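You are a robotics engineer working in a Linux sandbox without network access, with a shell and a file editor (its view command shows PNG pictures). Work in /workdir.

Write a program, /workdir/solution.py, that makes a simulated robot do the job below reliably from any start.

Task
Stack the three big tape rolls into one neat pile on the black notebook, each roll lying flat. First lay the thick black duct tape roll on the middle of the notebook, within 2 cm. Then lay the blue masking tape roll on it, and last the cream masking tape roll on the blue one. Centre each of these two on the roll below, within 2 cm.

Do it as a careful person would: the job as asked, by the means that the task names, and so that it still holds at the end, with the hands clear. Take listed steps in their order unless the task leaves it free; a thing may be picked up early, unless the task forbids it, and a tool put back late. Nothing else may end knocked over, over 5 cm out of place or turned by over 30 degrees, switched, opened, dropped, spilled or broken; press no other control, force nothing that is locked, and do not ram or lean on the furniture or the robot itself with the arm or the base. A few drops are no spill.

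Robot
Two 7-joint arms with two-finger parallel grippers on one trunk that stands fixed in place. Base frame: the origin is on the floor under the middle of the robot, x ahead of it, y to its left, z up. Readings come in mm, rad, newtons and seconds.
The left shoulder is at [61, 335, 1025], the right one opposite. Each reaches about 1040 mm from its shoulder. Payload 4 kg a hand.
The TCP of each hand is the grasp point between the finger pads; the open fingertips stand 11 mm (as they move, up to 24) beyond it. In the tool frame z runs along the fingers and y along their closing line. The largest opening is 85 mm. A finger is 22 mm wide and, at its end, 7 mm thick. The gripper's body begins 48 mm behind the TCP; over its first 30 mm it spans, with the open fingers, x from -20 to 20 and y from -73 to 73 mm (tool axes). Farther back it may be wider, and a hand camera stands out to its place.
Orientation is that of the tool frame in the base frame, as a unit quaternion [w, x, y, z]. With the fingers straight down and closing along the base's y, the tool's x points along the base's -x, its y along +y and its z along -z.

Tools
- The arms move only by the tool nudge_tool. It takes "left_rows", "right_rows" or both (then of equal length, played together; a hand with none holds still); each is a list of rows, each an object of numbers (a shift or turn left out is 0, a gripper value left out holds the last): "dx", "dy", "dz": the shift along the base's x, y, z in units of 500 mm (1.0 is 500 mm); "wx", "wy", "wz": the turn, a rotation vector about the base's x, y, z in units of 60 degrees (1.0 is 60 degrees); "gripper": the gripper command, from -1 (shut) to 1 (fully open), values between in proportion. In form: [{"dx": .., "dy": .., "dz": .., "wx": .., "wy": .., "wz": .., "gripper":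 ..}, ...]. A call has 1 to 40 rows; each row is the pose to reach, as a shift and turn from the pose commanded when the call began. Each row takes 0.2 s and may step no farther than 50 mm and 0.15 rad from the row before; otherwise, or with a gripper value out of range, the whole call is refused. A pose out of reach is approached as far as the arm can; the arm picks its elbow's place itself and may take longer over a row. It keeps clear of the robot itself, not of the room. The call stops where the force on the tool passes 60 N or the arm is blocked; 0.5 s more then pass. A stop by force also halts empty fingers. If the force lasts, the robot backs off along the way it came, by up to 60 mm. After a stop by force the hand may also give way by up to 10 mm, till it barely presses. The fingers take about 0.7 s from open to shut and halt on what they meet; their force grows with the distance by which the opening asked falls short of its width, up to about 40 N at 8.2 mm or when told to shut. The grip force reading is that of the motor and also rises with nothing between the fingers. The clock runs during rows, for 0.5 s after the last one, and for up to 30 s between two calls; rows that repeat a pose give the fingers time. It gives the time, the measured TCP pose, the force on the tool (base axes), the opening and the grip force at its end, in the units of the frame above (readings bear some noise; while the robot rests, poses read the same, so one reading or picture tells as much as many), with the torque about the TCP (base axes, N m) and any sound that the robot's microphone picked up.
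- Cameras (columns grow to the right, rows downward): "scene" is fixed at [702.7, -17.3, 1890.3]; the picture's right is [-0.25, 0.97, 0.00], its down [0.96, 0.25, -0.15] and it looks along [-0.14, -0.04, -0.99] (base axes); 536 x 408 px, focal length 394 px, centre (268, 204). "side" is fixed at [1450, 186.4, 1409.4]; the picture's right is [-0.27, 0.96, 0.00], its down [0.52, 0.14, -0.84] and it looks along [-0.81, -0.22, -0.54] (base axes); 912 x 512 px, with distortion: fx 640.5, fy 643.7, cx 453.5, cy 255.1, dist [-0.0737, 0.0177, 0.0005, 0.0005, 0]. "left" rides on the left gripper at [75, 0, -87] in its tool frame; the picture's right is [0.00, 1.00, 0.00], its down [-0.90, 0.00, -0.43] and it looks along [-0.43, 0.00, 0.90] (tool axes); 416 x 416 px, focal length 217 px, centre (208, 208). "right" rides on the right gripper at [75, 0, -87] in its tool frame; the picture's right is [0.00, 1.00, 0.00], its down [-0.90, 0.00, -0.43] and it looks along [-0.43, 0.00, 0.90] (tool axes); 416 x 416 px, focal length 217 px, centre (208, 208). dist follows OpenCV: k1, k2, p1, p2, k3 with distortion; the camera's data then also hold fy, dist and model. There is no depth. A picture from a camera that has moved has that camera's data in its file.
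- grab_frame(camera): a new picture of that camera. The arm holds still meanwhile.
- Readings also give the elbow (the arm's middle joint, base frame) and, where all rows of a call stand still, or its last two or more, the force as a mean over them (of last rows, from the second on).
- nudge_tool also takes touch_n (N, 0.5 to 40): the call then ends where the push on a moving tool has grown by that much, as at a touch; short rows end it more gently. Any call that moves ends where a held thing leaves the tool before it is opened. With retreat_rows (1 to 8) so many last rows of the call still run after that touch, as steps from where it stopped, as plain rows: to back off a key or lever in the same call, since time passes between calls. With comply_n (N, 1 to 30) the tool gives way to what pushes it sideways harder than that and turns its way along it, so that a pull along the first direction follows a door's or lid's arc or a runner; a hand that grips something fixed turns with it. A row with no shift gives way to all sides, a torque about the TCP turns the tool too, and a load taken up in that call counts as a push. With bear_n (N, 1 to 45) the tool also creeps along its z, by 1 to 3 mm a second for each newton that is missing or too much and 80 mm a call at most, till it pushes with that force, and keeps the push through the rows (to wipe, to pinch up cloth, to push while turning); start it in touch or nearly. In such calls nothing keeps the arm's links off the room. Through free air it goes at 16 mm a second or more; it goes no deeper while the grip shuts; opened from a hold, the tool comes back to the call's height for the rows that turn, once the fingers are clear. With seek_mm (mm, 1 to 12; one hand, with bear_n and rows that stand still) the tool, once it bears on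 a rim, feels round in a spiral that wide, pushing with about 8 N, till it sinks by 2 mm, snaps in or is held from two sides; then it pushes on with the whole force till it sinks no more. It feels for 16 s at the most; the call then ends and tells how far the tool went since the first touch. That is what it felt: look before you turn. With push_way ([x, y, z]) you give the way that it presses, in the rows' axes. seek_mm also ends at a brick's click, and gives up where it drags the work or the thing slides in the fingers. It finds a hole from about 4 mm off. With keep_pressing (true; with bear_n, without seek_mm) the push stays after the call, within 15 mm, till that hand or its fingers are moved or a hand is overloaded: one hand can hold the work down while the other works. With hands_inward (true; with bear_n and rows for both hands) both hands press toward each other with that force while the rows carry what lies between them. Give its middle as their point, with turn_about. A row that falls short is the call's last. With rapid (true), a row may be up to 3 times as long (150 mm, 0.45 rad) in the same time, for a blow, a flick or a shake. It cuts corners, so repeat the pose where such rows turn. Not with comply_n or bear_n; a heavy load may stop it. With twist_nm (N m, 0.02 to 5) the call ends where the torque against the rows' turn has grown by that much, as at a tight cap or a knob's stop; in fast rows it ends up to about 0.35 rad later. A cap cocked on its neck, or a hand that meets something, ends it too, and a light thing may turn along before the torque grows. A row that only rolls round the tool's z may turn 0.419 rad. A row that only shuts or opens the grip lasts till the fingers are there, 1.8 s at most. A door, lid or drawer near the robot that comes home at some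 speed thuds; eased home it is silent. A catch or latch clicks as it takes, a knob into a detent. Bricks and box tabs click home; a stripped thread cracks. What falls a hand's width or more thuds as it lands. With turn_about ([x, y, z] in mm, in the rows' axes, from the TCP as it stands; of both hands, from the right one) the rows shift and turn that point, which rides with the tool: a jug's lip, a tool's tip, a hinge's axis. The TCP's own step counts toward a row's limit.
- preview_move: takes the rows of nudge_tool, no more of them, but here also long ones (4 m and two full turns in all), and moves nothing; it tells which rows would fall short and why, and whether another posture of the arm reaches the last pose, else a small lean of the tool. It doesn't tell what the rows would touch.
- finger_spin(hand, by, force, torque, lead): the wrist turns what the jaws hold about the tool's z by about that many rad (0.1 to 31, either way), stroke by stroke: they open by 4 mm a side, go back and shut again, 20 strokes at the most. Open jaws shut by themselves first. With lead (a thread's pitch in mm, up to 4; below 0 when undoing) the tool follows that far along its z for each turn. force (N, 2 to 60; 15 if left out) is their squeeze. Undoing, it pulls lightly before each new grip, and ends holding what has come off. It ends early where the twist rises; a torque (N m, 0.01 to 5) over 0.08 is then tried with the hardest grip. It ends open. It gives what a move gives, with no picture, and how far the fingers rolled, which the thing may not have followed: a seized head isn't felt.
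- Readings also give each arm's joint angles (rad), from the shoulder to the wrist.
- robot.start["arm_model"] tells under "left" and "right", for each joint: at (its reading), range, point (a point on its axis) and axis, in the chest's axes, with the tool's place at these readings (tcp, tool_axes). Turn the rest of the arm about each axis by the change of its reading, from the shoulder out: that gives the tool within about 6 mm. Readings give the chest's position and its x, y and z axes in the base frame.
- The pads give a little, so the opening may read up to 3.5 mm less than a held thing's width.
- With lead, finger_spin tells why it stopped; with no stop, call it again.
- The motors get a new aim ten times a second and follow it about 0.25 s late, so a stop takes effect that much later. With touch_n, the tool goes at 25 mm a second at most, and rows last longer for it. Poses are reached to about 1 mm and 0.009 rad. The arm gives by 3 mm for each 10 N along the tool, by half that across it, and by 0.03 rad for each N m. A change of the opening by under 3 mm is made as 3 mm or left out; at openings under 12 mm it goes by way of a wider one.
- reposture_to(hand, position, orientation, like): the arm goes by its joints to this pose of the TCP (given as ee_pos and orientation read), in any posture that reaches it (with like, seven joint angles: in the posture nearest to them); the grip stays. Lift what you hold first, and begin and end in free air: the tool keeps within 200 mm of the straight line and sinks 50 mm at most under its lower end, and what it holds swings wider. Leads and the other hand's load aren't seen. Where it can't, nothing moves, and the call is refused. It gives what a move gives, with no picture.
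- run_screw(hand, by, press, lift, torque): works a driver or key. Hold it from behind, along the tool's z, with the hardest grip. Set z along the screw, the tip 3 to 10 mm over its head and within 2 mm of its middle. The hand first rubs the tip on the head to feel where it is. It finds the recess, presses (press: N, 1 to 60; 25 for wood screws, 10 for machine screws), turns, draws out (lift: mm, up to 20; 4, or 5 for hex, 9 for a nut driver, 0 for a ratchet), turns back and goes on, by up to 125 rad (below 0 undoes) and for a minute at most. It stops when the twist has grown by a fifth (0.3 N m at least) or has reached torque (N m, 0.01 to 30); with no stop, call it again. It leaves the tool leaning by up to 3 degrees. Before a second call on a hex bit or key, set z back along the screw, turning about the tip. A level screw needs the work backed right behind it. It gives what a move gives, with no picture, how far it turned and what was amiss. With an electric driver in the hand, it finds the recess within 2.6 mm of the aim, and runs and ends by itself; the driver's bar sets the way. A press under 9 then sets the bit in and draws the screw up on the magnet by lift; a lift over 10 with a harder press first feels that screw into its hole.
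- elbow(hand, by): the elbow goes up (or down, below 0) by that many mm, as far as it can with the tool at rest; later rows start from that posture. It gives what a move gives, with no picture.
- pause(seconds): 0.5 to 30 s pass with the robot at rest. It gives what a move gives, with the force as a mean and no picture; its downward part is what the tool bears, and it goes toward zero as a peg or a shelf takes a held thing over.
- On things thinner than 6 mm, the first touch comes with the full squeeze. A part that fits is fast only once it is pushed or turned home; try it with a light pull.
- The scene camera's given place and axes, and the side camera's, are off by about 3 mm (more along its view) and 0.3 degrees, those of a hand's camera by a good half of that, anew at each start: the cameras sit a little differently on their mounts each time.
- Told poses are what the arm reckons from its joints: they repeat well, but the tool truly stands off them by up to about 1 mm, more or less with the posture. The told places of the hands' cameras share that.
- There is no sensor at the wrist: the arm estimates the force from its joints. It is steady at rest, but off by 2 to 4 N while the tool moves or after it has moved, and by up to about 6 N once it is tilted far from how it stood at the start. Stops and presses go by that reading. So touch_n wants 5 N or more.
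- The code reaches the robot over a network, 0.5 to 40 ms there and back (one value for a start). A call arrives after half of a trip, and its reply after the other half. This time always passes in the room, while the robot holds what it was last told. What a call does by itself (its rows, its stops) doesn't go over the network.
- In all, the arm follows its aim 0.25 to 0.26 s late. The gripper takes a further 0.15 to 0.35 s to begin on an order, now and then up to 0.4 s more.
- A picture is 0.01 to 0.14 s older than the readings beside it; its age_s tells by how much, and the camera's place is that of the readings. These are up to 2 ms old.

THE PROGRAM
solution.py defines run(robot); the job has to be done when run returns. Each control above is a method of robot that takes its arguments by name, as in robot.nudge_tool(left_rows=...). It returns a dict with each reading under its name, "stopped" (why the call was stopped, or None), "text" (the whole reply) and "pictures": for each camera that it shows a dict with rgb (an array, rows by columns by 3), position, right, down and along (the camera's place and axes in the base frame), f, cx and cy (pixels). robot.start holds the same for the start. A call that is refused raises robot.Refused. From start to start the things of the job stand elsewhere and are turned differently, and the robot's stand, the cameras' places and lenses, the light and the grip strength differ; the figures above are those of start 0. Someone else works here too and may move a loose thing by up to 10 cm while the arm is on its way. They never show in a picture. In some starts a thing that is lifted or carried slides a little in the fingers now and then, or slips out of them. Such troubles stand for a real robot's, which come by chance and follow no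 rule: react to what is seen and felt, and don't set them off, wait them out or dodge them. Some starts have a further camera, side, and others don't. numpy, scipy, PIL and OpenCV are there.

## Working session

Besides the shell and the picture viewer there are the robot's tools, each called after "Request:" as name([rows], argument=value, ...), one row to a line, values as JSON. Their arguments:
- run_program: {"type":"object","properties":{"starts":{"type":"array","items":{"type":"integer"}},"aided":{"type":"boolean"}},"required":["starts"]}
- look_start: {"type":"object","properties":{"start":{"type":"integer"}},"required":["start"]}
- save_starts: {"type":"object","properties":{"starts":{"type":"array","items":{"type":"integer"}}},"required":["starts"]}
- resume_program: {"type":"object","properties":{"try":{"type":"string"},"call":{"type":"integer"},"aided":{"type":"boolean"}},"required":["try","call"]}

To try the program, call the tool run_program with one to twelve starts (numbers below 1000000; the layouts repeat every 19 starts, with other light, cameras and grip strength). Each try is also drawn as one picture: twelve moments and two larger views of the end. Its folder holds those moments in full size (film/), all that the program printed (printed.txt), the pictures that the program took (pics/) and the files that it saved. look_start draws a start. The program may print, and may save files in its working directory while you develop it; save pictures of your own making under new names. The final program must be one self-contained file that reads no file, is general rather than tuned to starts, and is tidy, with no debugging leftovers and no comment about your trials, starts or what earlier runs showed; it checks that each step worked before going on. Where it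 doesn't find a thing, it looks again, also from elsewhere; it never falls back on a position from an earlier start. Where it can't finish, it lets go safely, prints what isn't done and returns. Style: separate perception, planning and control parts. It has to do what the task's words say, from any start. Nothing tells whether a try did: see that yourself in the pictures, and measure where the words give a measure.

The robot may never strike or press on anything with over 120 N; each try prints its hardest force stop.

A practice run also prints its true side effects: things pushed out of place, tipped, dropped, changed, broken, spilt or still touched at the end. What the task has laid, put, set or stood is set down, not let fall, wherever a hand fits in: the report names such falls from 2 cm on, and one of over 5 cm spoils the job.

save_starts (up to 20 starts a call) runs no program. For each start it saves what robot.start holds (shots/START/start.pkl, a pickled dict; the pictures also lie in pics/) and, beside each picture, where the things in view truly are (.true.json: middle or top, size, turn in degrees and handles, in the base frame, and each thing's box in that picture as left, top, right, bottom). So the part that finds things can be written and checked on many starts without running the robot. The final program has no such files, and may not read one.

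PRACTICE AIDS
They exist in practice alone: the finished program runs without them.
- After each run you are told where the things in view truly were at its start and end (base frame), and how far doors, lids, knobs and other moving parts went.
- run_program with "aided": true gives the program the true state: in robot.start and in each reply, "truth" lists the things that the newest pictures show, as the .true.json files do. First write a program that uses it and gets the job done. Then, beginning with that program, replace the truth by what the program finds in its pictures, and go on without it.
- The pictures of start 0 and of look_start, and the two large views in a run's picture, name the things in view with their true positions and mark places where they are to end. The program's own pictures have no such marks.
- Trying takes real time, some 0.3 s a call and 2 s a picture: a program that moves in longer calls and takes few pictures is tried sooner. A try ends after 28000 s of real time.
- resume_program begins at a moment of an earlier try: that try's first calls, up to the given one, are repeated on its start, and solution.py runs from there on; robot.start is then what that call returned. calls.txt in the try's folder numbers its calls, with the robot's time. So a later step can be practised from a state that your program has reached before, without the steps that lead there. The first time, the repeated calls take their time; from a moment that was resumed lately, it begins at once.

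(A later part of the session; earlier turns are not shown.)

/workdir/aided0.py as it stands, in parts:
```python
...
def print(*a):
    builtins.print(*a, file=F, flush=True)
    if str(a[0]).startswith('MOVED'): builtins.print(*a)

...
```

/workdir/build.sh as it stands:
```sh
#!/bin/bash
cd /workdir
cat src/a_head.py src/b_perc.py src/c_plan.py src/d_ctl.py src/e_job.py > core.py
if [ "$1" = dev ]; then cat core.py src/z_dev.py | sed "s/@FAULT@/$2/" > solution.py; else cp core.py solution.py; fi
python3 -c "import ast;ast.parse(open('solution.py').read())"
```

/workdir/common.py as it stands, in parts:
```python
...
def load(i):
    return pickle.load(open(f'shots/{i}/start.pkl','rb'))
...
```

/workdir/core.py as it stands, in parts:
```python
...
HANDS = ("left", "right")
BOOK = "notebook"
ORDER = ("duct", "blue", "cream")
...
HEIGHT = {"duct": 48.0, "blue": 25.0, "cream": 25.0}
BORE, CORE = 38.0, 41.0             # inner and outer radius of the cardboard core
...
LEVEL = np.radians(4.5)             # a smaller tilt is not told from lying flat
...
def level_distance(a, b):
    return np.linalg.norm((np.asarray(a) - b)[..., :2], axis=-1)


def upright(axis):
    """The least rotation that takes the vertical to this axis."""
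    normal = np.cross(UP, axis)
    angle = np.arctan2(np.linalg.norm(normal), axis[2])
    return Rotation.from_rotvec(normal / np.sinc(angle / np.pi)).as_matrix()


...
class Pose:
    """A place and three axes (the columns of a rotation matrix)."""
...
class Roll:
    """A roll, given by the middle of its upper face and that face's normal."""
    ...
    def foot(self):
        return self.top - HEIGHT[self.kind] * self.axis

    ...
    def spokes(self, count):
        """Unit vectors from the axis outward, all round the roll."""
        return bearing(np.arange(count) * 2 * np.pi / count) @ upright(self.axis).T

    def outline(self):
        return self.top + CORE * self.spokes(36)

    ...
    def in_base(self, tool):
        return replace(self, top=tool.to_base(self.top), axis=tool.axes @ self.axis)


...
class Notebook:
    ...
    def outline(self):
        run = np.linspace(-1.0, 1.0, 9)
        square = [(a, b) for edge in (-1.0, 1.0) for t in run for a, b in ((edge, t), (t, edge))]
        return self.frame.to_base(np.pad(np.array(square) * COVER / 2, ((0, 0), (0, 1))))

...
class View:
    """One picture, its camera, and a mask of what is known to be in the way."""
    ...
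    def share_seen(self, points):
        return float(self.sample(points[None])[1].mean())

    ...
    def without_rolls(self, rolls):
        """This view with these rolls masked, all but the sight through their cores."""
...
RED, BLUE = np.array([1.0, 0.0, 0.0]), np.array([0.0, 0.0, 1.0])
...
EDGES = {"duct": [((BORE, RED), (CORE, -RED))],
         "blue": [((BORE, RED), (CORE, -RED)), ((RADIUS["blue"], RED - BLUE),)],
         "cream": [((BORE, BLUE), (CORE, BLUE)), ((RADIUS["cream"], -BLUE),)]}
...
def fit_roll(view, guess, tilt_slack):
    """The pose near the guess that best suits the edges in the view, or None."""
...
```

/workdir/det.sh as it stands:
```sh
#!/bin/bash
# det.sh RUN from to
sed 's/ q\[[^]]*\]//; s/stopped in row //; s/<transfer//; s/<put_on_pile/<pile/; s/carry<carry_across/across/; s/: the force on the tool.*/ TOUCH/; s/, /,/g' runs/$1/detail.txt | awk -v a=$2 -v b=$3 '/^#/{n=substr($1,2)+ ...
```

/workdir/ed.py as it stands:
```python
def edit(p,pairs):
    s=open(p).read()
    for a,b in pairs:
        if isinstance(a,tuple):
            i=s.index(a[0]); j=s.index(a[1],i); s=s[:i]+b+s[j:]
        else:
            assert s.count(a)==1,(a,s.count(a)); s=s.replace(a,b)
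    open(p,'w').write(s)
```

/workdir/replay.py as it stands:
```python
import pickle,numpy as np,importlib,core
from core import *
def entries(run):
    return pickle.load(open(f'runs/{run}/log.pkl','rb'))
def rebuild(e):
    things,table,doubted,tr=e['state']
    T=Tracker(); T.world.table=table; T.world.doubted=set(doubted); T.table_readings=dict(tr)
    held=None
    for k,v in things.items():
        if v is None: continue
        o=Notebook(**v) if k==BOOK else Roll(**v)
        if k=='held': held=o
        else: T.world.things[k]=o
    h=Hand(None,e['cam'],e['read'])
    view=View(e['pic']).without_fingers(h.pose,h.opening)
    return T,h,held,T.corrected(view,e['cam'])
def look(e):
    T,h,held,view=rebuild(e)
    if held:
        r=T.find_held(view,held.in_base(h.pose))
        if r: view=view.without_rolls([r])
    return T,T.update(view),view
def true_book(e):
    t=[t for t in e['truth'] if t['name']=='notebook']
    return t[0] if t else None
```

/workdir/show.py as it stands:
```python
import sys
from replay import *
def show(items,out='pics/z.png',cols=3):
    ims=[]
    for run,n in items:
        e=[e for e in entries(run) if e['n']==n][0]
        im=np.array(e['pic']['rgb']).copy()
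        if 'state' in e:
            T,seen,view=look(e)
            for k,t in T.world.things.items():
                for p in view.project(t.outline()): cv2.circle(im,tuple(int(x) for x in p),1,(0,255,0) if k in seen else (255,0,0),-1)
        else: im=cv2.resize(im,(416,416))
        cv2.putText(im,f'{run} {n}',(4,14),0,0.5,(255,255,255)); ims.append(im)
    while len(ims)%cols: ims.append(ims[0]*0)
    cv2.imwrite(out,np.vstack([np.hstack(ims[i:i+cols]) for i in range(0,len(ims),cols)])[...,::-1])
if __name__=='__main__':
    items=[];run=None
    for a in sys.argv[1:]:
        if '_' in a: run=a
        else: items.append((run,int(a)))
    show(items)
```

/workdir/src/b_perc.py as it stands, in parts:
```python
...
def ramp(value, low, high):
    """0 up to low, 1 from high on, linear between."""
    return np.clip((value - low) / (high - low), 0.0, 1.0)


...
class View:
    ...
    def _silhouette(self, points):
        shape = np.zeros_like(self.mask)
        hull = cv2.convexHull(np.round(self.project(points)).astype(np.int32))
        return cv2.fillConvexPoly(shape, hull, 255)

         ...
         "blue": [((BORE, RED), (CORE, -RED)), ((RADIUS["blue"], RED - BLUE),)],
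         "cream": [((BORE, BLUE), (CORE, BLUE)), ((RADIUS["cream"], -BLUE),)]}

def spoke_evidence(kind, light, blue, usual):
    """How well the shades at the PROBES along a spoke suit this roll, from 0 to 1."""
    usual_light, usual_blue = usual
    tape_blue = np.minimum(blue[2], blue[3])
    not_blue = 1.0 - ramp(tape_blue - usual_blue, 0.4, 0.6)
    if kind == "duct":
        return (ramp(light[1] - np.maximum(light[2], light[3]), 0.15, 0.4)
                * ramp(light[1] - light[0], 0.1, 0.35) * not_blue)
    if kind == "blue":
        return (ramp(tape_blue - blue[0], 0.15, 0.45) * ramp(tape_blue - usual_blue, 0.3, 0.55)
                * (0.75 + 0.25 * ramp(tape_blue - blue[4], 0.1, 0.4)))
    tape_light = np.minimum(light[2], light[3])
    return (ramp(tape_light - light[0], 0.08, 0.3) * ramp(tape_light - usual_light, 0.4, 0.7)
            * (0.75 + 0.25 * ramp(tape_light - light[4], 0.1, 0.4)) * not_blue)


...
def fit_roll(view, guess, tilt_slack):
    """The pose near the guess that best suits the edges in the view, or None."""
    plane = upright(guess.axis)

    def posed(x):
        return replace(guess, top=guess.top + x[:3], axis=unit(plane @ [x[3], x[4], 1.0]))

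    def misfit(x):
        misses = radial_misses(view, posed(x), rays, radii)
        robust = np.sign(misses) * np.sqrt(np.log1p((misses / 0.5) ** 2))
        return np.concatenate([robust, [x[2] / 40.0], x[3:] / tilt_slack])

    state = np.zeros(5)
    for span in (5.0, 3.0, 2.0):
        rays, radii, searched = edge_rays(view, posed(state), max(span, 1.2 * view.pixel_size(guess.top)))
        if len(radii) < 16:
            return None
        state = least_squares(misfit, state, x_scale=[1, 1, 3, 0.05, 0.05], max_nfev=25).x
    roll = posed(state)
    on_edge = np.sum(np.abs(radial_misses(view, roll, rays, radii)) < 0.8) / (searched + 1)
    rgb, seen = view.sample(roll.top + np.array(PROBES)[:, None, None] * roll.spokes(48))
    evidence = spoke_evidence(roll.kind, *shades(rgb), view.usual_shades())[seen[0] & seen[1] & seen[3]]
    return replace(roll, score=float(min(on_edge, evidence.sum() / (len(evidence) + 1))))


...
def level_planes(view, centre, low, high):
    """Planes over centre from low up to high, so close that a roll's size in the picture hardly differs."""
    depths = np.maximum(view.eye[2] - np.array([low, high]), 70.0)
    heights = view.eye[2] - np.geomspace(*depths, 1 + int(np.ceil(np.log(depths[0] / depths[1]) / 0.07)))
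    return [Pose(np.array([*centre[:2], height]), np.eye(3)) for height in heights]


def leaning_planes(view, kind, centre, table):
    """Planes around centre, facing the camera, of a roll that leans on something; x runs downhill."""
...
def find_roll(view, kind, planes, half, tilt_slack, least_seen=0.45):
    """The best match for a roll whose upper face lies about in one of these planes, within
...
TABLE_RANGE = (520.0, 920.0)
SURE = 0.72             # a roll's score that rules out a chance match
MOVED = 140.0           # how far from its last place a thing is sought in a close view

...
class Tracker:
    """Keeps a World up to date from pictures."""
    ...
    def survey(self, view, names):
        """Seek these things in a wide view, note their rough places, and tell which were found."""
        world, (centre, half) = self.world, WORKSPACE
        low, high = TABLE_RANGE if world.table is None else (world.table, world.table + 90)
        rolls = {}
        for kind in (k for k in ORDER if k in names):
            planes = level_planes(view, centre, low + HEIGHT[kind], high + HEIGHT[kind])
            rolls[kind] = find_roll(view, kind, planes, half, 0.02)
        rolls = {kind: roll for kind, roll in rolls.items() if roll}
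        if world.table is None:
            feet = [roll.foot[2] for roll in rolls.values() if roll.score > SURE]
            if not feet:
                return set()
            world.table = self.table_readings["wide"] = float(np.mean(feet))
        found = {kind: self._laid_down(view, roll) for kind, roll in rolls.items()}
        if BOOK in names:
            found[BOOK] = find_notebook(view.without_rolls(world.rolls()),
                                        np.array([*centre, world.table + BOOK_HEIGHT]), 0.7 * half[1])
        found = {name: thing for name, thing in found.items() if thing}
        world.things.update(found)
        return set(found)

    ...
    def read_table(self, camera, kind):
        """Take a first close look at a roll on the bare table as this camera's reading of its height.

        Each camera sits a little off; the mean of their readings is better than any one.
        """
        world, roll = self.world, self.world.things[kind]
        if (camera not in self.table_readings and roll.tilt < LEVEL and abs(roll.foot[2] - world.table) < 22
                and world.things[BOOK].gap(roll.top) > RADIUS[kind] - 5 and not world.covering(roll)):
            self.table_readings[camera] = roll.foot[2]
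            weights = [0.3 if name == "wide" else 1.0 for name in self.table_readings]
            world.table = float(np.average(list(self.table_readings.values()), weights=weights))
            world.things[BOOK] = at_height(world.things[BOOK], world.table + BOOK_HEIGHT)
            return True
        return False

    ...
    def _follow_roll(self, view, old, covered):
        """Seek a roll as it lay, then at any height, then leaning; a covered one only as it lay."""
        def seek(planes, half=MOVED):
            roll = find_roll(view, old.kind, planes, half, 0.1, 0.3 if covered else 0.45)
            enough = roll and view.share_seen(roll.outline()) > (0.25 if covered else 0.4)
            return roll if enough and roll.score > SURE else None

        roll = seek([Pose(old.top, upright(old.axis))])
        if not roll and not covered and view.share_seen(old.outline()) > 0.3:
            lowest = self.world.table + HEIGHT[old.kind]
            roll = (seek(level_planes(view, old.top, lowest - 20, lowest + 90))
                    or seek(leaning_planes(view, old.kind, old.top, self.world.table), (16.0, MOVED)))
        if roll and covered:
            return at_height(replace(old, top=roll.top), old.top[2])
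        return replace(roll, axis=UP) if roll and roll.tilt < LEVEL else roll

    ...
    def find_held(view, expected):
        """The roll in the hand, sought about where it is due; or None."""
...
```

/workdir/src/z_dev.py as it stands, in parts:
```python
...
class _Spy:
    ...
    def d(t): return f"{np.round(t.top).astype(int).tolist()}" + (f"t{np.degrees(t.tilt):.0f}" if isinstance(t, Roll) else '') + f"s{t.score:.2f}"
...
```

View /workdir/pics/z.png

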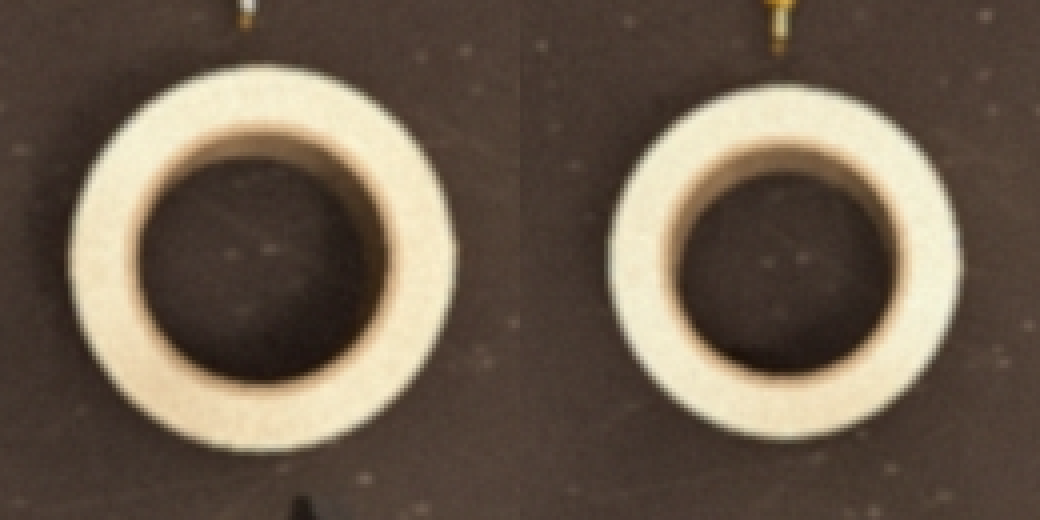

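```bash
cd /workdir && cat > mkset.py <<'E'
from replay import *
import glob,sys
D=[]
rng=np.random.default_rng(0)
for run in sorted(r.split('/')[1] for p in sys.argv[1:] for r in glob.glob('runs/%s_*'%p)):
    got=[]
    for e in entries(run):
        if 'state' not in e: continue
        T,h,held,view=rebuild(e)
        rolls=[]
        ms=[t for t in e['truth'] if t['name']=='masking tape']
        if len(ms)!=2 or any(t['tilt']>2 for t in e['truth']): continue
        for k,t in zip(('blue','cream','duct'),ms+[t for t in e['truth'] if t['name']=='duct tape']):
            rolls.append(Roll(k,np.array(t['centre'],float)+[0,0,HEIGHT[k]/2]))
        rolls.sort(key=lambda r:-r.top[2])
        for i,r in enumerate(rolls):
            isheld=bool(held and held.kind==r.kind)
            v=view.without_rolls(rolls[:i]) if i else view
            if level_distance(r.top,view.eye)<260 and v.share_seen(r.outline())>(0.5 if isheld else 0.6) and not any(level_distance(o.top,r.top)<100 for o in rolls[:i]):
                got.append((run,e['n'],e['cam'],isheld,r,v.picture,v.mask))
    seenk={}
    for g in got: seenk.setdefault((g[4].kind,g[3],g[2]),[]).append(g)
    for k,l in seenk.items():
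        for i in rng.permutation(len(l))[:1 if k[1] else 2]: D.append(l[i])
pickle.dump(D,open('rollset.pkl','wb')); print(len(D))
E
python3 mkset.py 006 007 008 009 010
cat > t_fit.py <<'E'
from replay import *
import sys,core
from multiprocessing import Pool
D=pickle.load(open('rollset.pkl','rb'))
def spoil(pic,blur,seed):
    if not blur: return pic
    rgb=cv2.GaussianBlur(np.asarray(pic['rgb'],np.float32),(0,0),blur)
    rgb+=np.random.default_rng(seed).normal(0,3,rgb.shape)
    return {**pic,'rgb':np.clip(rgb,0,255)}
def one(a):
    i,blur=a
    run,n,cam,held,r,pic,mask=D[i]
    rng=np.random.default_rng(i)
    f=fit_roll(View(spoil(pic,blur,i),mask),replace(r,top=r.top+rng.normal(0,1.2,3)),0.1)
    return (f.score,level_distance(f.top,r.top),f.top[2]-r.top[2],np.degrees(f.tilt)) if f else (0,0,0,0)
def bench(kinds=ORDER,blurs=(0,0.9)):
    with Pool(2) as P:
        for kind in kinds:
          for held in (False,True):
            for blur in blurs:
                I=[i for i,d in enumerate(D) if d[4].kind==kind and d[3]==held]
                A=np.array(P.map(one,[(i,blur) for i in I]))
                p=lambda x,q:np.percentile(x,q).round(2 if x.max()<=1 else 1)
                print(f'{kind:5} held={held:d} b={blur} n={len(I)} score',p(A[:,0],[0,2,10,50]),'xy',p(A[:,1],[50,100]),'z',p(A[:,2],[0,50,100]),'tilt',p(A[:,3],[50,90,98,100]))
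if __name__=='__main__': bench()
E
export OMP_NUM_THREADS=1; time python3 t_fit.py
```

```text
401
duct  held=0 b=0 n=103 score [0.91 0.96 0.97 0.98] xy [1.4 4.3] z [-5.  -0.8  2.6] tilt [0.3 0.9 1.1 1.5]
duct  held=0 b=0.9 n=103 score [0.91 0.96 0.97 0.98] xy [1.4 4.4] z [-5.  -1.   2.6] tilt [0.4 0.7 1.1 1.6]
duct  held=1 b=0 n=37 score [0.88 0.92 0.94 0.96] xy [1.6 3.2] z [-4.   0.4  3. ] tilt [0.5 0.9 1.3 1.4]
duct  held=1 b=0.9 n=37 score [0.89 0.92 0.95 0.96] xy [1.5 3.2] z [-4.3  0.4  3.4] tilt [0.4 1.  1.1 1.3]
blue  held=0 b=0 n=110 score [0.1  0.84 0.87 0.96] xy [1.6 3.9] z [-2.4  1.   5.6] tilt [0.3 0.8 1.3 1.6]
blue  held=0 b=0.9 n=110 score [0.12 0.82 0.85 0.9 ] xy [1.6 3.8] z [-3.1  0.3  7. ] tilt [0.4 0.9 1.2 2.3]
blue  held=1 b=0 n=39 score [0.94 0.95 0.96 0.96] xy [1.5 3.1] z [-3.7 -1.1  2.9] tilt [0.9 1.4 2.4 2.8]
blue  held=1 b=0.9 n=39 score [0.93 0.93 0.95 0.96] xy [1.5 3.1] z [-3.6 -1.1  2.9] tilt [0.9 1.5 2.6 3.1]
cream held=0 b=0 n=77 score [0.72 0.8  0.92 0.97] xy [1.6 3.3] z [-3.1  0.1  3.6] tilt [0.5 0.9 2.4 3.6]
cream held=0 b=0.9 n=77 score [0.66 0.68 0.76 0.95] xy [1.5 3.3] z [-2.9 -0.1  3.9] tilt [0.6 1.2 1.5 1.8]
cream held=1 b=0 n=35 score [0.93 0.94 0.96 0.96] xy [1.5 3.4] z [-3.6 -1.   2.8] tilt [1.1 1.7 1.9 2.1]
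cream held=1 b=0.9 n=35 score [0.95 0.95 0.96 0.96] xy [1.5 3.3] z [-3.6 -1.   2.7] tilt [1.  1.6 1.9 2. ]
real	0m10.926s
user	0m18.790s
sys	0m0.883s
```

```bash
cd /workdir && export OMP_NUM_THREADS=1; cat > t_var.py <<'E'
from t_fit import *
R,B=RED,BLUE
for name,inner in (('red only',((BORE,R),)),('red+chroma',((BORE,R),(CORE,B-R))),('red+2chroma',((BORE,R),(CORE,2*(B-R)))),('blue only',((BORE,B),))):
    print(name); core.EDGES['cream'][0]=inner; bench(['cream'],(0,0.9,1.4))
print([(d[0],d[1],np.round(one((i,0)),2)) for i,d in enumerate(D) if d[4].kind=='blue' and one((i,0))[0]<0.86])
E
python3 t_var.py
```

```text
red only
cream held=0 b=0 n=77 score [0.7  0.74 0.83 0.96] xy [1.5 3.3] z [-3.2 -0.   3.7] tilt [0.6 1.4 2.1 3.9]
cream held=0 b=0.9 n=77 score [0.71 0.75 0.83 0.94] xy [1.5 3.3] z [-3.  -0.1  3.7] tilt [0.5 1.2 2.2 2.5]
cream held=0 b=1.4 n=77 score [0.7  0.74 0.8  0.91] xy [1.5 3.3] z [-2.8  0.   3.7] tilt [0.7 1.3 2.2 2.5]
cream held=1 b=0 n=35 score [0.92 0.93 0.95 0.96] xy [1.6 3.4] z [-3.6 -1.   2.8] tilt [1.1 1.7 2.  2.3]
cream held=1 b=0.9 n=35 score [0.92 0.92 0.95 0.96] xy [1.5 3.4] z [-3.6 -1.   2.9] tilt [1.  1.6 2.  2.2]
cream held=1 b=1.4 n=35 score [0.88 0.88 0.95 0.96] xy [1.6 3.4] z [-3.6 -1.   2.9] tilt [1.1 1.6 2.  2.1]
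red+chroma
cream held=0 b=0 n=77 score [0.74 0.8  0.87 0.97] xy [1.5 3.3] z [-3.1 -0.1  3.6] tilt [0.6 1.1 1.6 1.7]
cream held=0 b=0.9 n=77 score [0.76 0.81 0.9  0.96] xy [1.6 3.1] z [-2.8  0.   3.9] tilt [0.5 1.  1.5 1.7]
cream held=0 b=1.4 n=77 score [0.76 0.79 0.84 0.91] xy [1.5 3.3] z [-2.5  0.4  4. ] tilt [0.6 1.1 1.3 1.4]
cream held=1 b=0 n=35 score [0.92 0.93 0.96 0.96] xy [1.5 3.4] z [-3.6 -1.   2.9] tilt [1.1 1.7 1.9 2.2]
cream held=1 b=0.9 n=35 score [0.92 0.93 0.95 0.96] xy [1.5 3.4] z [-3.6 -1.   3. ] tilt [1.  1.6 1.9 2.1]
cream held=1 b=1.4 n=35 score [0.89 0.89 0.95 0.96] xy [1.6 3.4] z [-3.6 -0.9  3.2] tilt [1.  1.6 1.9 2. ]
red+2chroma
cream held=0 b=0 n=77 score [0.78 0.83 0.91 0.97] xy [1.5 3.1] z [-3.  -0.   3.6] tilt [0.5 0.9 1.3 1.5]
cream held=0 b=0.9 n=77 score [0.78 0.83 0.89 0.95] xy [1.5 3.1] z [-2.6  0.3  4. ] tilt [0.5 0.9 1.2 1.3]
cream held=0 b=1.4 n=77 score [0.7  0.77 0.82 0.9 ] xy [1.5 3.4] z [-2.2  0.6  4.5] tilt [0.6 1.  1.3 1.6]
cream held=1 b=0 n=35 score [0.93 0.93 0.96 0.96] xy [1.6 3.4] z [-3.7 -1.   2.8] tilt [1.1 1.6 1.9 2.2]
cream held=1 b=0.9 n=35 score [0.91 0.92 0.95 0.96] xy [1.5 3.4] z [-3.6 -0.9  3. ] tilt [1.  1.6 1.9 2. ]
cream held=1 b=1.4 n=35 score [0.88 0.88 0.92 0.96] xy [1.5 3.4] z [-3.5 -0.8  3.3] tilt [1.  1.6 1.9 1.9]
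blue only
cream held=0 b=0 n=77 score [0.74 0.76 0.84 0.97] xy [1.6 3.2] z [-3.1  0.1  3.8] tilt [0.6 1.2 1.8 2.1]
cream held=0 b=0.9 n=77 score [0.81 0.86 0.89 0.96] xy [1.6 3.1] z [-2.7  0.1  4.1] tilt [0.6 1.2 1.8 2.3]
cream held=0 b=1.4 n=77 score [0.8  0.83 0.86 0.92] xy [1.6 3.7] z [-2.   0.9  5.5] tilt [0.6 1.3 1.9 2. ]
cream held=1 b=0 n=35 score [0.92 0.94 0.95 0.96] xy [1.6 3.4] z [-3.6 -1.   2.8] tilt [1.2 1.8 2.  2.3]
cream held=1 b=0.9 n=35 score [0.93 0.93 0.95 0.96] xy [1.5 3.4] z [-3.6 -1.   2.8] tilt [1.1 1.7 2.  2.3]
cream held=1 b=1.4 n=35 score [0.89 0.9  0.93 0.96] xy [1.5 3.3] z [-3.5 -1.   2.8] tilt [1.1 1.8 2.  2.2]
[('007_start10', 68, array([0.85, 1.4 , 1.66, 0.36])), ('007_start20', 9, array([0.85, 0.94, 2.24, 0.08])), ('007_start6', 63, array([ 0.84,  0.51, -1.5 ,  0.47])), ('007_start8', 62, array([ 0.84,  2.46, -0.72,  0.55])), ('008_start28', 98, array([ 0.86,  1.19, -1.15,  0.39])), ('009_start29', 106, array([0.86, 0.73, 1.35, 0.13])), ('010_start37', 36, array([0.1 , 1.8 , 4.25, 0.79])), ('010_start39', 9, array([0.85, 1.16, 5.6 , 0.22]))]
```

```bash
cd /workdir && export OMP_NUM_THREADS=1; python3 - <<'E'
from ed import edit
edit('src/b_perc.py',[('''"cream": [((BORE, BLUE), (CORE, BLUE)),''','''"cream": [((BORE, RED), (CORE, 2 * (BLUE - RED))),'''),
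("rays, radii)) < 0.8) / (searched + 1)","rays, radii)) < 1.1) / (searched + 1)")])
E
./build.sh dev; python3 -c "
from t_fit import *
bench(ORDER,(0,1.4))"; ./det.sh 010_start37 33 40 | grep -A1 pic | cut -c1-150
cat > t_false.py <<'E'
from t_fit import *
def fp(i):
    run,n,cam,held,r,pic,mask=D[i]
    e=[e for e in entries(run) if e['n']==n][0]
    ms=[t for t in e['truth'] if t['name']=='masking tape']
    out=[]
    for k,t in zip(('blue','cream','duct'),ms+[t for t in e['truth'] if t['name']=='duct tape']):
        if k==r.kind: continue
        true=Roll(k,np.array(t['centre'],float)+[0,0,HEIGHT[k]/2])
        v=View(pic,mask); v=View(pic,v.mask&~v._silhouette(np.vstack([x+66*true.spokes(24) for x in (true.top,true.foot)])))
        c=r.top+[60,0,0]
        for name,planes,half in (('level',level_planes(v,c,690+HEIGHT[k],800+HEIGHT[k]),MOVED),('lean',leaning_planes(v,k,c,710.),(16.,MOVED))):
            if name=='lean' and i%4: continue
            f=find_roll(v,k,planes,half,0.1)
            if f and v.share_seen(f.outline())>0.4: out.append((round(f.score,2),run,n,k,name,np.round(f.top).tolist(),round(np.degrees(f.tilt))))
    return out
with Pool(2) as P: O=sum(P.map(fp,range(0,len(D),3)),[])
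print(len(O)); [print(o) for o in sorted(O,reverse=True)[:12]]
E
time python3 t_false.py
```

```text
duct  held=0 b=0 n=103 score [0.91 0.96 0.97 0.98] xy [1.4 4.3] z [-5.  -0.8  2.6] tilt [0.3 0.9 1.1 1.5]
duct  held=0 b=1.4 n=103 score [0.88 0.93 0.96 0.97] xy [1.4 4.5] z [-5.4 -1.1  2.6] tilt [0.3 0.8 1.3 1.3]
duct  held=1 b=0 n=37 score [0.88 0.92 0.94 0.96] xy [1.6 3.2] z [-4.   0.4  3. ] tilt [0.5 0.9 1.3 1.4]
duct  held=1 b=1.4 n=37 score [0.88 0.92 0.95 0.96] xy [1.5 3.3] z [-4.   0.3  3.6] tilt [0.5 1.  1.1 1.2]
blue  held=0 b=0 n=110 score [0.11 0.84 0.87 0.97] xy [1.6 3.9] z [-2.4  1.   5.6] tilt [0.3 0.8 1.3 1.6]
blue  held=0 b=1.4 n=110 score [0.16 0.84 0.87 0.91] xy [1.6 4.2] z [-3.6  0.2  7.6] tilt [0.4 1.1 1.9 6.1]
blue  held=1 b=0 n=39 score [0.94 0.95 0.96 0.96] xy [1.5 3.1] z [-3.7 -1.1  2.9] tilt [0.9 1.4 2.4 2.8]
blue  held=1 b=1.4 n=39 score [0.93 0.94 0.96 0.96] xy [1.5 3.1] z [-3.6 -1.1  3. ] tilt [0.9 1.6 2.7 3.2]
cream held=0 b=0 n=77 score [0.86 0.91 0.95 0.98] xy [1.5 3.1] z [-3.  -0.   3.6] tilt [0.5 0.9 1.3 1.5]
cream held=0 b=1.4 n=77 score [0.83 0.86 0.91 0.96] xy [1.5 3.4] z [-2.2  0.6  4.5] tilt [0.6 1.  1.3 1.6]
cream held=1 b=0 n=35 score [0.95 0.95 0.96 0.96] xy [1.6 3.4] z [-3.7 -1.   2.8] tilt [1.1 1.6 1.9 2.2]
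cream held=1 b=1.4 n=35 score [0.93 0.93 0.95 0.96] xy [1.5 3.4] z [-3.5 -0.8  3.3] tilt [1.  1.6 1.9 1.9]
#33 pic left T:duct[661,-28,747]t0 T:note[663,-30,716]t0 T:mask[616,170,722]t0 T:mask[763,527,722]t0
      blue[615,171,732]t0s0.98 duct[661,-28,767]t0s0.95   table 710.0
#34 pic left T:duct[661,-28,747]t0 T:note[663,-30,716]t0 T:mask[616,170,722]t0 T:mask[763,527,722]t0
      blue[615,171,733]t0s0.98 duct[661,-28,769]t0s0.95   table 708.7
--
#36 pic left T:duct[661,-28,747]t0 T:note[663,-30,716]t0 T:mask[669,193,723]t0 T:mask[763,527,722]t0
      blue[659,189,733]t0s0.98   table 708.7
--
#40 pic left T:duct[661,-28,747]t0 T:note[663,-30,716]t0 T:mask[677,196,722]t0 T:mask[763,527,722]t0
      blue[677,198,734]t0s0.98   table 708.7
0
real	1m26.745s
user	2m41.931s
sys	0m6.762s
```

```bash
cd /workdir && python3 - <<'E'
from ed import edit
edit('src/b_perc.py',[(('        def seek(planes, half=MOVED):','        if roll and covered:'),'''        searches = [([Pose(old.top, upright(old.axis))], MOVED)]
        if not covered and view.share_seen(old.outline()) > 0.3:
            lowest = self.world.table + HEIGHT[old.kind]
            searches += [(level_planes(view, old.top, lowest - 20, lowest + 90), MOVED),
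                         (leaning_planes(view, old.kind, old.top, self.world.table), (16.0, MOVED))]
        least_seen = 0.3 if covered else 0.45
        roll, to_beat = None, LIKELY
        for planes, half in searches:
            match = find_roll(view, old.kind, planes, half, 0.1, least_seen)
            if match and match.score > to_beat and view.share_seen(match.outline()) > least_seen - 0.05:
                roll, to_beat = match, match.score + 0.08
                if roll.score > SURE:
                    break
'''),
("SURE = 0.72             # a roll's score that rules out a chance match\n","LIKELY, SURE = 0.62, 0.78       # scores of a roll's match: good enough, and beyond doubt\n"),
("MOVED = 140.0           # how","MOVED = 140.0                   # how"),
("feet = [roll.foot[2] for roll in rolls.values() if roll.score > SURE]","feet = [roll.foot[2] for roll in rolls.values() if roll.score > 0.7]"),
])
E
./build.sh dev edge; n=$(grep INJ runs/010_start36/detail.txt | tail -1| cut -d' ' -f1 | tr -d '#'); ./det.sh 010_start36 $n 165 | sed 's/T:note[^ ]* //; s/ F\[[^]]*\]//' | grep -v "let_go\|travel" | cut -c1-150 | head -60
```

```text
#85 150.3 l n8 across<pile p[748,-35,839] w0.0 INJECTED DROP
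#90 pic left T:duct[702,-112,747]t0 T:mask[695,-123,783]t0 T:mask[725,-59,777]t63
      notebook[702,-110,722]s0.78 blue[695,-122,795]t0s0.74  doubt{'cream'} table 709.0
#92 pic left T:duct[702,-112,747]t0 T:mask[695,-123,783]t0 T:mask[725,-59,777]t63
       doubt{'duct','notebook','cream','blue'} table 709.0
#94 pic left T:duct[702,-112,747]t0 T:mask[695,-123,783]t0 T:mask[725,-59,777]t63
      blue[696,-124,796]t0s0.94 cream[731,-50,782]t63s0.91  doubt{'notebook'} table 709.0
#96 pic left T:duct[702,-112,747]t0 T:mask[695,-123,783]t0 T:mask[725,-59,777]t63
      notebook[702,-111,722]s0.72 blue[696,-122,796]t0s0.97 cream[731,-48,782]t63s0.76   table 709.0
#99 pic right T:duct[702,-112,747]t0 T:mask[695,-123,783]t0 T:mask[725,-59,777]t63
      cream[729,-47,782]t63s0.91   table 709.0
#100 195.1 r n3 approach p[680,3,801] w47.2 
#101 pic right T:duct[702,-112,747]t0 T:mask[695,-123,783]t0 T:mask[725,-59,777]t63
       doubt{'cream'} table 709.0
#105 pic right T:duct[702,-112,747]t0 T:mask[695,-123,783]t0 T:mask[725,-59,777]t63
       doubt{'duct','cream','blue'} table 709.0
#107 pic right T:duct[702,-112,747]t0 T:mask[695,-123,783]t0 T:mask[725,-59,777]t63
      blue[692,-123,796]t0s0.76  doubt{'cream'} table 709.0
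#109 pic right T:duct[702,-112,747]t0 T:mask[695,-123,783]t0 T:mask[725,-59,777]t63
      notebook[702,-111,722]s0.72 blue[693,-123,796]t0s0.90 cream[728,-49,782]t63s0.82   table 709.0
#111 pic right T:duct[702,-112,747]t0 T:mask[695,-123,783]t0 T:mask[725,-59,777]t63
      cream[729,-47,782]t63s0.92   table 709.0
#112 233.7 r n3 approach p[679,3,801] w47.2 
#113 pic right T:duct[702,-112,747]t0 T:mask[695,-123,783]t0 T:mask[725,-59,777]t63
      cream[729,-48,782]t63s0.73   table 709.0
#114 237.6 r n12 pick p[701,-14,765] w47.2 
#115 239.3 r n3 set_opening<pick p[701,-14,765] w19.2 
#116 240.6 r n4 carry<pick p[700,-14,853] w19.2 
#117 pic right T:duct[702,-112,747]t0 T:mask[695,-123,783]t0 T:mask[724,-58,865]t63
      HELD[727,-46,869]t63s0.67 tool[-2.8,43.3,11.1]  table 709.0
#118 246.5 r n17 across<put_aside p[690,-296,841] w19.2 
#119 247.8 r n4 across<put_aside p[689,-296,755] w19.2 
#120 250.3 r n14 lay<put_aside p[690,-295,746] w19.2 10 (right hand) TOUCH
#121 pic right T:duct[702,-112,747]t0 T:mask[695,-123,783]t0 T:mask[721,-332,724]t2
      HELD[718,-331,737]t3s0.96 tool[-5.2,45.0,9.7]  table 709.0
#125 pic right T:duct[702,-112,747]t0 T:mask[695,-123,783]t0 T:mask[721,-331,722]t0
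      cream[719,-331,736]t0s0.82   table 709.0
#128 pic left T:duct[702,-112,747]t0 T:mask[695,-123,783]t0 T:mask[721,-331,722]t0
      notebook[702,-110,722]s0.79 blue[696,-122,795]t0s0.98 cream[722,-330,734]t0s0.98   table 709.0
#129 266.6 l n3 approach p[706,-74,831] w46.9 
#130 pic left T:duct[702,-112,747]t0 T:mask[695,-123,783]t0 T:mask[721,-331,722]t0
      notebook[702,-110,722]s0.79 blue[696,-122,795]t0s0.97 cream[722,-330,733]t0s0.96   table 709.0
#131 269.9 l n9 pick p[718,-82,800] w46.9 
#132 271.6 l n3 set_opening<pick p[718,-82,800] w19.9 
#133 272.5 l n2 carry<pick p[717,-83,815] w19.9 
#134 pic left T:duct[702,-112,747]t0 T:mask[694,-123,799]t0 T:mask[721,-331,722]t0
      HELD[695,-121,811]t1s0.96 tool[2.4,43.9,5.7]  table 709.0
#135 278.8 l n12 across<put_aside p[765,161,811] w19.9 
#136 280.1 l n3 across<put_aside p[765,161,752] w19.9 
#137 282.6 l n14 lay<put_aside p[766,161,739] w19.9 10 (left hand) TOUCH
#138 pic left T:duct[702,-112,747]t0 T:mask[749,119,723]t1 T:mask[721,-331,722]t0
      HELD[750,120,735]t1s0.96 tool[2.4,44.0,6.0]  table 709.0
#142 pic left T:duct[702,-112,747]t0 T:mask[749,119,722]t0 T:mask[721,-331,722]t0
      blue[750,120,734]t0s0.98   table 709.0
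#144 pic left T:duct[702,-112,747]t0 T:mask[749,119,722]t0 T:mask[721,-331,722]t0
      notebook[702,-111,722]s0.81 duct[702,-112,769]t0s0.98 cream[722,-330,735]t0s0.98 blue[750,120,734]t0s0.89   table 709.0
#146 pic left T:duct[702,-112,747]t0 T:mask[749,119,722]t0 T:mask[721,-331,722]t0
      blue[749,121,735]t0s0.98   table 709.0
#147 297.9 l n4 approach p[744,169,770] w47.2 
#148 pic left T:duct[702,-112,747]t0 T:mask[749,119,722]t0 T:mask[721,-331,722]t0
```

```bash
cd /workdir && n=$(grep INJ runs/010_start39/detail.txt | tail -1| cut -d' ' -f1 | tr -d '#'); ./det.sh 010_start39 $n 122 | sed 's/T:duct[^ ]* T:note[^ ]* //' | grep -v "let_go\|travel" | cut -c1-150 | head -40
```

```text
#95 173.6 l n6 across<pile p[671,17,842] F[-1.0,1.0,0.4] w0.0 INJECTED DROP
#100 pic left T:mask[707,-59,783]t0 T:mask[659,-4,776]t61
      notebook[700,-50,725]s0.82 blue[708,-60,798]t0s0.97 cream[653,4,783]t61s0.91   table 711.6
#103 pic right T:mask[707,-59,783]t0 T:mask[659,-4,776]t61
      cream[651,6,782]t61s0.95   table 711.6
#104 191.2 r n4 approach p[622,-3,834] F[0.8,-2.3,0.0] w47.7 
#105 pic right T:mask[707,-59,783]t0 T:mask[659,-4,776]t61
      cream[651,6,783]t61s0.90   table 711.6
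#106 197.6 r n9 pick p[651,-16,822] F[2.4,-4.3,-1.0] w47.7 
#107 199.3 r n3 set_opening<pick p[650,-17,823] F[0.9,-4.1,2.1] w20.1 
#108 200.6 r n4 carry<pick p[651,-17,911] F[0.7,-4.6,-1.3] w20.1 
#109 pic right T:mask[707,-59,783]t0 T:mask[658,-3,864]t60
#110 205.2 r n16 across<put_aside p[742,109,839] F[0.3,-2.8,-1.4] w20.1 
#111 206.5 r n4 across<put_aside p[741,110,755] F[2.9,-2.2,0.6] w20.1 
#112 209.7 r n14 lay<put_aside<free_hand p[742,110,741] F[0.9,-1.8,0.5] w20.1 13 (right hand) TOUCH
#113 pic right T:mask[707,-59,783]t0 T:mask[719,151,724]t1
      HELD[720,150,738]t2s0.96 tool[3.8,-45.0,5.2]  table 711.6
#117 pic right T:mask[707,-59,783]t0 T:mask[718,150,722]t0
      cream[719,149,737]t0s0.98   table 711.6
#120 pic left T:mask[707,-59,783]t0 T:mask[718,150,722]t0
      cream[720,149,736]t0s0.98   table 711.6
#121 230.7 l n4 approach p[713,197,772] F[-0.3,-1.3,-1.0] w47.1 
#122 pic left T:mask[707,-59,783]t0 T:mask[718,150,722]t0
      cream[719,150,736]t0s0.97   table 711.6
```

```bash
cd /workdir && python3 show.py 010_start36 101 117 010_start39 109
```

```text
(no output)
```

View /workdir/pics/z.png

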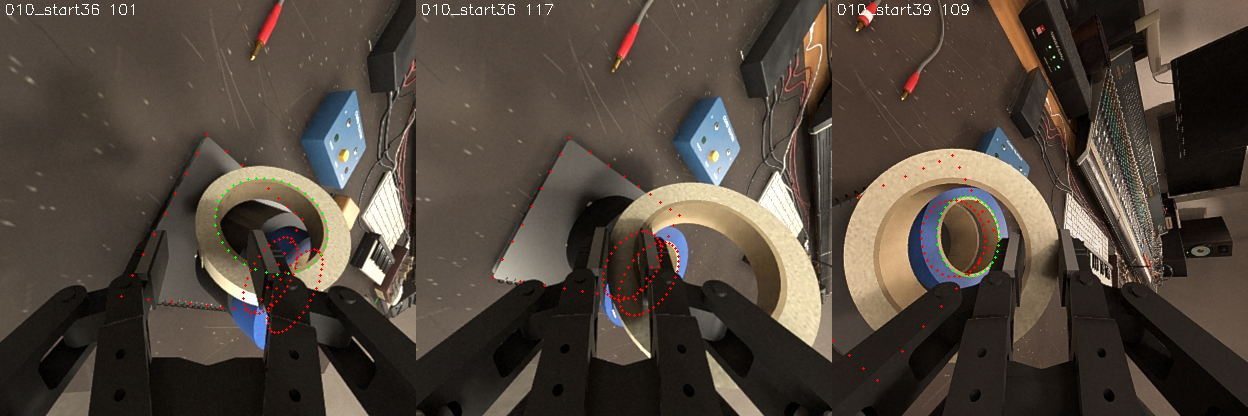

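```bash
cd /workdir && export OMP_NUM_THREADS=1; python3 - <<'E'
from ed import edit
edit('src/b_perc.py',[('''    return (ramp(tape_light - light[0], 0.08, 0.3) * ramp(''','''    darker_or_browner = np.maximum(tape_light - light[0], 2 * (tape_blue - blue[0]))
    return (ramp(darker_or_browner, 0.08, 0.3) * ramp(''')])
E
./build.sh dev; cat > t_wide.py <<'E'
from replay import *
import glob,sys,json
from multiprocessing import Pool
def one(a):
    run,cam=a
    if cam=='scene':
        e=entries(run)[0]; pic=e['pic']; tr=e['truth']
    else:
        i=int(run); pic=pickle.load(open(f'shots/{i}/start.pkl','rb'))['pictures'][cam]
        j=json.load(open(glob.glob(f'shots/{i}/pics/*{cam}*.true.json')[0])); j=j if isinstance(j,list) else j.get('things',j.get('truth')); tr=[t for t in j if t['name'] in ('duct tape','notebook','masking tape')]
    T=Tracker(); f=T.survey(View(pic),{BOOK,*ORDER})
    ms=[t for t in tr if t['name']=='masking tape']
    true={'blue':ms[:1],'cream':ms[-1:],'duct':[t for t in tr if t['name']=='duct tape'],BOOK:[t for t in tr if t['name']=='notebook']}
    return [T.world.table or 0]+[x for k in (*ORDER,BOOK) for x in ((T.world.things[k].score,level_distance(T.world.things[k].top,np.array(true[k][0]['centre'])) if true[k] else -1) if k in f else (0,-1))]
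with Pool(2) as P:
  for cam,runs in (('scene',sorted(r.split('/')[1] for p in sys.argv[1:] for r in glob.glob('runs/%s_*'%p))),('side',[str(i) for i in range(20)])):
    A=np.array(P.map(one,[(r,cam) for r in runs]))
    print(cam,len(A),'table',np.percentile(A[:,0],[0,50,100]).round(1))
    for i,k in enumerate((*ORDER,BOOK)):
        s,d=A[:,1+2*i],A[:,2+2*i]
        print('  ',k,'missed',(s==0).sum(),'score',np.percentile(s[s>0],[0,10,50]).round(2),'err',np.percentile(d[s>0],[50,90,100]).round(1),[(runs[j],s[j].round(2)) for j in np.flatnonzero(d>25)])
E
python3 t_wide.py 006 007 008 009 010; python3 t_false.py; python3 - <<'E'
from replay import *
for run,n in (('010_start36',101),('010_start36',113),('010_start36',117),('010_start39',109),('010_start36',90),('010_start36',105)):
    e=[e for e in entries(run) if e['n']==n][0]
    T,h,held,view=rebuild(e)
    r=T.find_held(view,held.in_base(h.pose)) if held else (lambda T,s,v:T.world.things['cream'] if 'cream' in s else None)(*look(e))
    print(run,n,r and (r.top.round(),round(np.degrees(r.tilt)),round(r.score,2)))
E
```

```text
scene 35 table [709.3 714.4 726.6]
   duct missed 0 score [0.98 0.98 0.98] err [ 5.7  8.9 12.8] []
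   blue missed 0 score [0.87 0.9  0.93] err [ 5.5  8.6 11.2] []
   cream missed 0 score [0.95 0.97 0.98] err [ 6.   9.5 11.2] []
   notebook missed 0 score [0.8  0.82 0.89] err [ 5.5 10.6 14.1] []
side 20 table [707.  713.3 717.3]
   duct missed 0 score [0.84 0.89 0.98] err [3.  6.4 6.8] []
   blue missed 0 score [0.88 0.89 0.9 ] err [3.  5.3 6.4] []
   cream missed 0 score [0.95 0.97 0.98] err [3.2 5.8 7. ] []
   notebook missed 1 score [0.55 0.61 0.7 ] err [ 5.5 16.5 23.3] []
0
010_start36 101 (array([729., -47., 782.]), 63, 0.72)
010_start36 113 (array([729., -48., 782.]), 63, 0.73)
010_start36 117 (array([727., -46., 869.]), 64, 0.71)
010_start39 109 (array([649.,   7., 871.]), 59, 0.79)
010_start36 90 None
010_start36 105 (array([729., -49., 782.]), 62, 0.63)
```

```bash
cd /workdir && python3 - <<'E'
from ed import edit
edit('src/b_perc.py',[('''        if (camera not in self.table_readings and roll.tilt < LEVEL and abs(roll.foot[2] - world.table) < 22
''','''        slack = 12.0 if any(name in self.table_readings for name in HANDS) else 35.0
        if (camera not in self.table_readings and roll.tilt < LEVEL and abs(roll.foot[2] - world.table) < slack
'''),('weights = [0.3 if name == "wide" else 1.0 for','weights = [1.0 if name in HANDS else 0.1 for')])
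E
./build.sh dev blind
```

```text
(no output)
```

Request:
run_program(starts=[40,41,42,43], aided=true)

```text
start 40: the program ran to its end; ended at 152 s after 83 calls; force stops 0; side effects: none; picture: runs/011_start40/film.png
truly, at the start (base frame, mm): duct tape middle [741.0, -444.0, 734.0], turned 14.0 degrees; notebook middle [599.0, -175.0, 716.0], turned 93.0 degrees; masking tape middle [622.0, 134.0, 722.0], turned -23.0 degrees; masking tape middle [747.0, 280.0, 722.0], turned 0.0 degrees; felt cleaning block middle [796.0, -250.0, 726.0], turned -78.0 degrees; test button middle [818.0, -115.0, 746.0], slid to -0.0 (shut 0.0, open 2.0); plain spare plug middle [862.0, 151.0, 714.0], turned -87.0 degrees; cord tester middle [836.0, -115.0, 726.0], turned -90.0 degrees; plain spare plug middle [857.0, 273.0, 714.0], turned -96.0 degrees; plain spare plug middle [879.0, 8.0, 714.0], turned -82.0 degrees
truly, at the end (base frame, mm): duct tape middle [599.0, -173.0, 747.0], turned 61.0 degrees; notebook middle [599.0, -175.0, 716.0], turned 93.0 degrees; masking tape middle [599.0, -172.0, 783.0], turned -56.0 degrees; masking tape middle [598.0, -171.0, 808.0], turned -50.0 degrees; duster middle [322.0, 568.0, 621.0], its own corners [[191.0, 685.0, 621.0], [203.0, 446.0, 622.0], [445.0, 456.0, 621.0], [433.0, 695.0, 623.0]], 100% lying open
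truly, parts that move: test button slides from 0 (shut) to 2 (open) mm: -0 at the start, -0 to -0 on the way, -0 at the end; low c piano key turns from 0 (shut) to 4 (open) degrees: -0 at the start, -0 to -0 on the way, -0 at the end; ctrl key slides from 0 (shut) to 2 (open) mm: -0 at the start, -0 to -0 on the way, -0 at the end; low d piano key turns from 0 (shut) to 4 (open) degrees: -0 at the start, -0 to -0 on the way, -0 at the end; low c sharp piano key turns from 0 (shut) to 4 (open) degrees: -0 at the start, -0 to -0 on the way, -0 at the end; fn key slides from 0 (shut) to 2 (open) mm: -0 at the start, -0 to -0 on the way, -0 at the end; shift key slides from 0 (shut) to 2 (open) mm: -0 at the start, -0 to -0 on the way, -0 at the end; low d sharp piano key turns from 0 (shut) to 4 (open) degrees: -0 at the start, -0 to -0 on the way, -0 at the end
blind ('scene',)
The three rolls are piled on the notebook.

start 41: the program ran to its end; ended at 144 s after 90 calls; force stops 0; side effects: none; picture: runs/011_start41/film.png
truly, at the start (base frame, mm): duct tape middle [833.0, -471.0, 734.0], turned 164.0 degrees; notebook middle [692.0, -92.0, 716.0], turned 35.0 degrees; masking tape middle [640.0, 152.0, 722.0], turned 66.0 degrees; masking tape middle [762.0, 432.0, 722.0], turned -97.0 degrees
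truly, at the end (base frame, mm): duct tape middle [695.0, -90.0, 747.0], turned -148.0 degrees; notebook middle [692.0, -92.0, 716.0], turned 35.0 degrees; masking tape middle [694.0, -90.0, 783.0], turned 38.0 degrees; masking tape middle [693.0, -89.0, 808.0], turned -151.0 degrees; duster middle [372.0, 518.0, 621.0], its own corners [[241.0, 635.0, 621.0], [253.0, 396.0, 622.0], [495.0, 406.0, 621.0], [483.0, 645.0, 623.0]], 100% lying open
truly, parts that move: test button slides from 0 (shut) to 2 (open) mm: -0 at the start, -0 to -0 on the way, -0 at the end; ctrl key slides from 0 (shut) to 2 (open) mm: -0 at the start, -0 to -0 on the way, -0 at the end; low c piano key turns from 0 (shut) to 4 (open) degrees: -0 at the start, -0 to -0 on the way, -0 at the end; fn key slides from 0 (shut) to 2 (open) mm: -0 at the start, -0 to -0 on the way, -0 at the end; shift key slides from 0 (shut) to 2 (open) mm: -0 at the start, -0 to -0 on the way, -0 at the end; low c sharp piano key turns from 0 (shut) to 4 (open) degrees: -0 at the start, -0 to -0 on the way, -0 at the end; low d piano key turns from 0 (shut) to 4 (open) degrees: -0 at the start, -0 to -0 on the way, -0 at the end; alt key slides from 0 (shut) to 2 (open) mm: -0 at the start, -0 to -0 on the way, -0 at the end
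blind ('scene',)
Trying again: the duct tape slipped out.
The three rolls are piled on the notebook.

start 42: the program ran to its end; ended at 129 s after 77 calls; force stops 0; side effects: none; picture: runs/011_start42/film.png
truly, at the start (base frame, mm): duct tape middle [688.0, -330.0, 734.0], turned -96.0 degrees; notebook middle [773.0, 97.0, 716.0], turned -91.0 degrees; masking tape middle [648.0, 330.0, 722.0], turned -76.0 degrees; masking tape middle [736.0, 519.0, 722.0], turned -17.0 degrees; felt cleaning block middle [910.0, -154.0, 726.0], turned -78.0 degrees
truly, at the end (base frame, mm): duct tape middle [774.0, 95.0, 747.0], turned -65.0 degrees; notebook middle [773.0, 97.0, 716.0], turned -91.0 degrees; masking tape middle [774.0, 94.0, 783.0], turned -94.0 degrees; masking tape middle [771.0, 95.0, 808.0], turned -70.0 degrees; duster middle [372.0, 618.0, 621.0], its own corners [[241.0, 735.0, 621.0], [253.0, 496.0, 622.0], [495.0, 506.0, 621.0], [483.0, 745.0, 623.0]], 100% lying open
truly, parts that move: test button slides from 0 (shut) to 2 (open) mm: -0 at the start, -0 to -0 on the way, -0 at the end; low c piano key turns from 0 (shut) to 4 (open) degrees: -0 at the start, -0 to -0 on the way, -0 at the end; low d piano key turns from 0 (shut) to 4 (open) degrees: -0 at the start, -0 to -0 on the way, -0 at the end; ctrl key slides from 0 (shut) to 2 (open) mm: -0 at the start, -0 to -0 on the way, -0 at the end; low c sharp piano key turns from 0 (shut) to 4 (open) degrees: -0 at the start, -0 to -0 on the way, -0 at the end; fn key slides from 0 (shut) to 2 (open) mm: -0 at the start, -0 to -0 on the way, -0 at the end; shift key slides from 0 (shut) to 2 (open) mm: -0 at the start, -0 to -0 on the way, -0 at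 the end; low e piano key turns from 0 (shut) to 4 (open) degrees: -0 at the start, -0 to -0 on the way, -0 at the end
blind ('scene',)
The three rolls are piled on the notebook.

start 43: the program ran to its end; ended at 149 s after 90 calls; force stops 0; side effects: none; picture: runs/011_start43/film.png
truly, at the start (base frame, mm): duct tape middle [796.0, -395.0, 734.0], turned 86.0 degrees; notebook middle [732.0, -31.0, 716.0], turned -149.0 degrees; masking tape middle [647.0, 170.0, 722.0], turned -90.0 degrees; masking tape middle [664.0, 519.0, 722.0], turned 139.0 degrees
truly, at the end (base frame, mm): duct tape middle [730.0, -31.0, 747.0], turned 118.0 degrees; notebook middle [732.0, -31.0, 716.0], turned -149.0 degrees; masking tape middle [729.0, -31.0, 783.0], turned -115.0 degrees; masking tape middle [729.0, -31.0, 808.0], turned 80.0 degrees; duster middle [372.0, 568.0, 621.0], its own corners [[241.0, 685.0, 621.0], [253.0, 446.0, 622.0], [495.0, 456.0, 621.0], [483.0, 695.0, 623.0]], 100% lying open
truly, parts that move: test button slides from 0 (shut) to 2 (open) mm: -0 at the start, -0 to -0 on the way, -0 at the end; low c piano key turns from 0 (shut) to 4 (open) degrees: -0 at the start, -0 to -0 on the way, -0 at the end; ctrl key slides from 0 (shut) to 2 (open) mm: -0 at the start, -0 to -0 on the way, -0 at the end; fn key slides from 0 (shut) to 2 (open) mm: -0 at the start, -0 to -0 on the way, -0 at the end; low d piano key turns from 0 (shut) to 4 (open) degrees: -0 at the start, -0 to -0 on the way, -0 at the end; low c sharp piano key turns from 0 (shut) to 4 (open) degrees: -0 at the start, -0 to -0 on the way, -0 at the end; shift key slides from 0 (shut) to 2 (open) mm: -0 at the start, -0 to -0 on the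 way, -0 at the end; alt key slides from 0 (shut) to 2 (open) mm: -0 at the start, -0 to -0 on the way, -0 at the end
blind ('scene',)
Trying again: the duct tape slipped out.
The three rolls are piled on the notebook.
```

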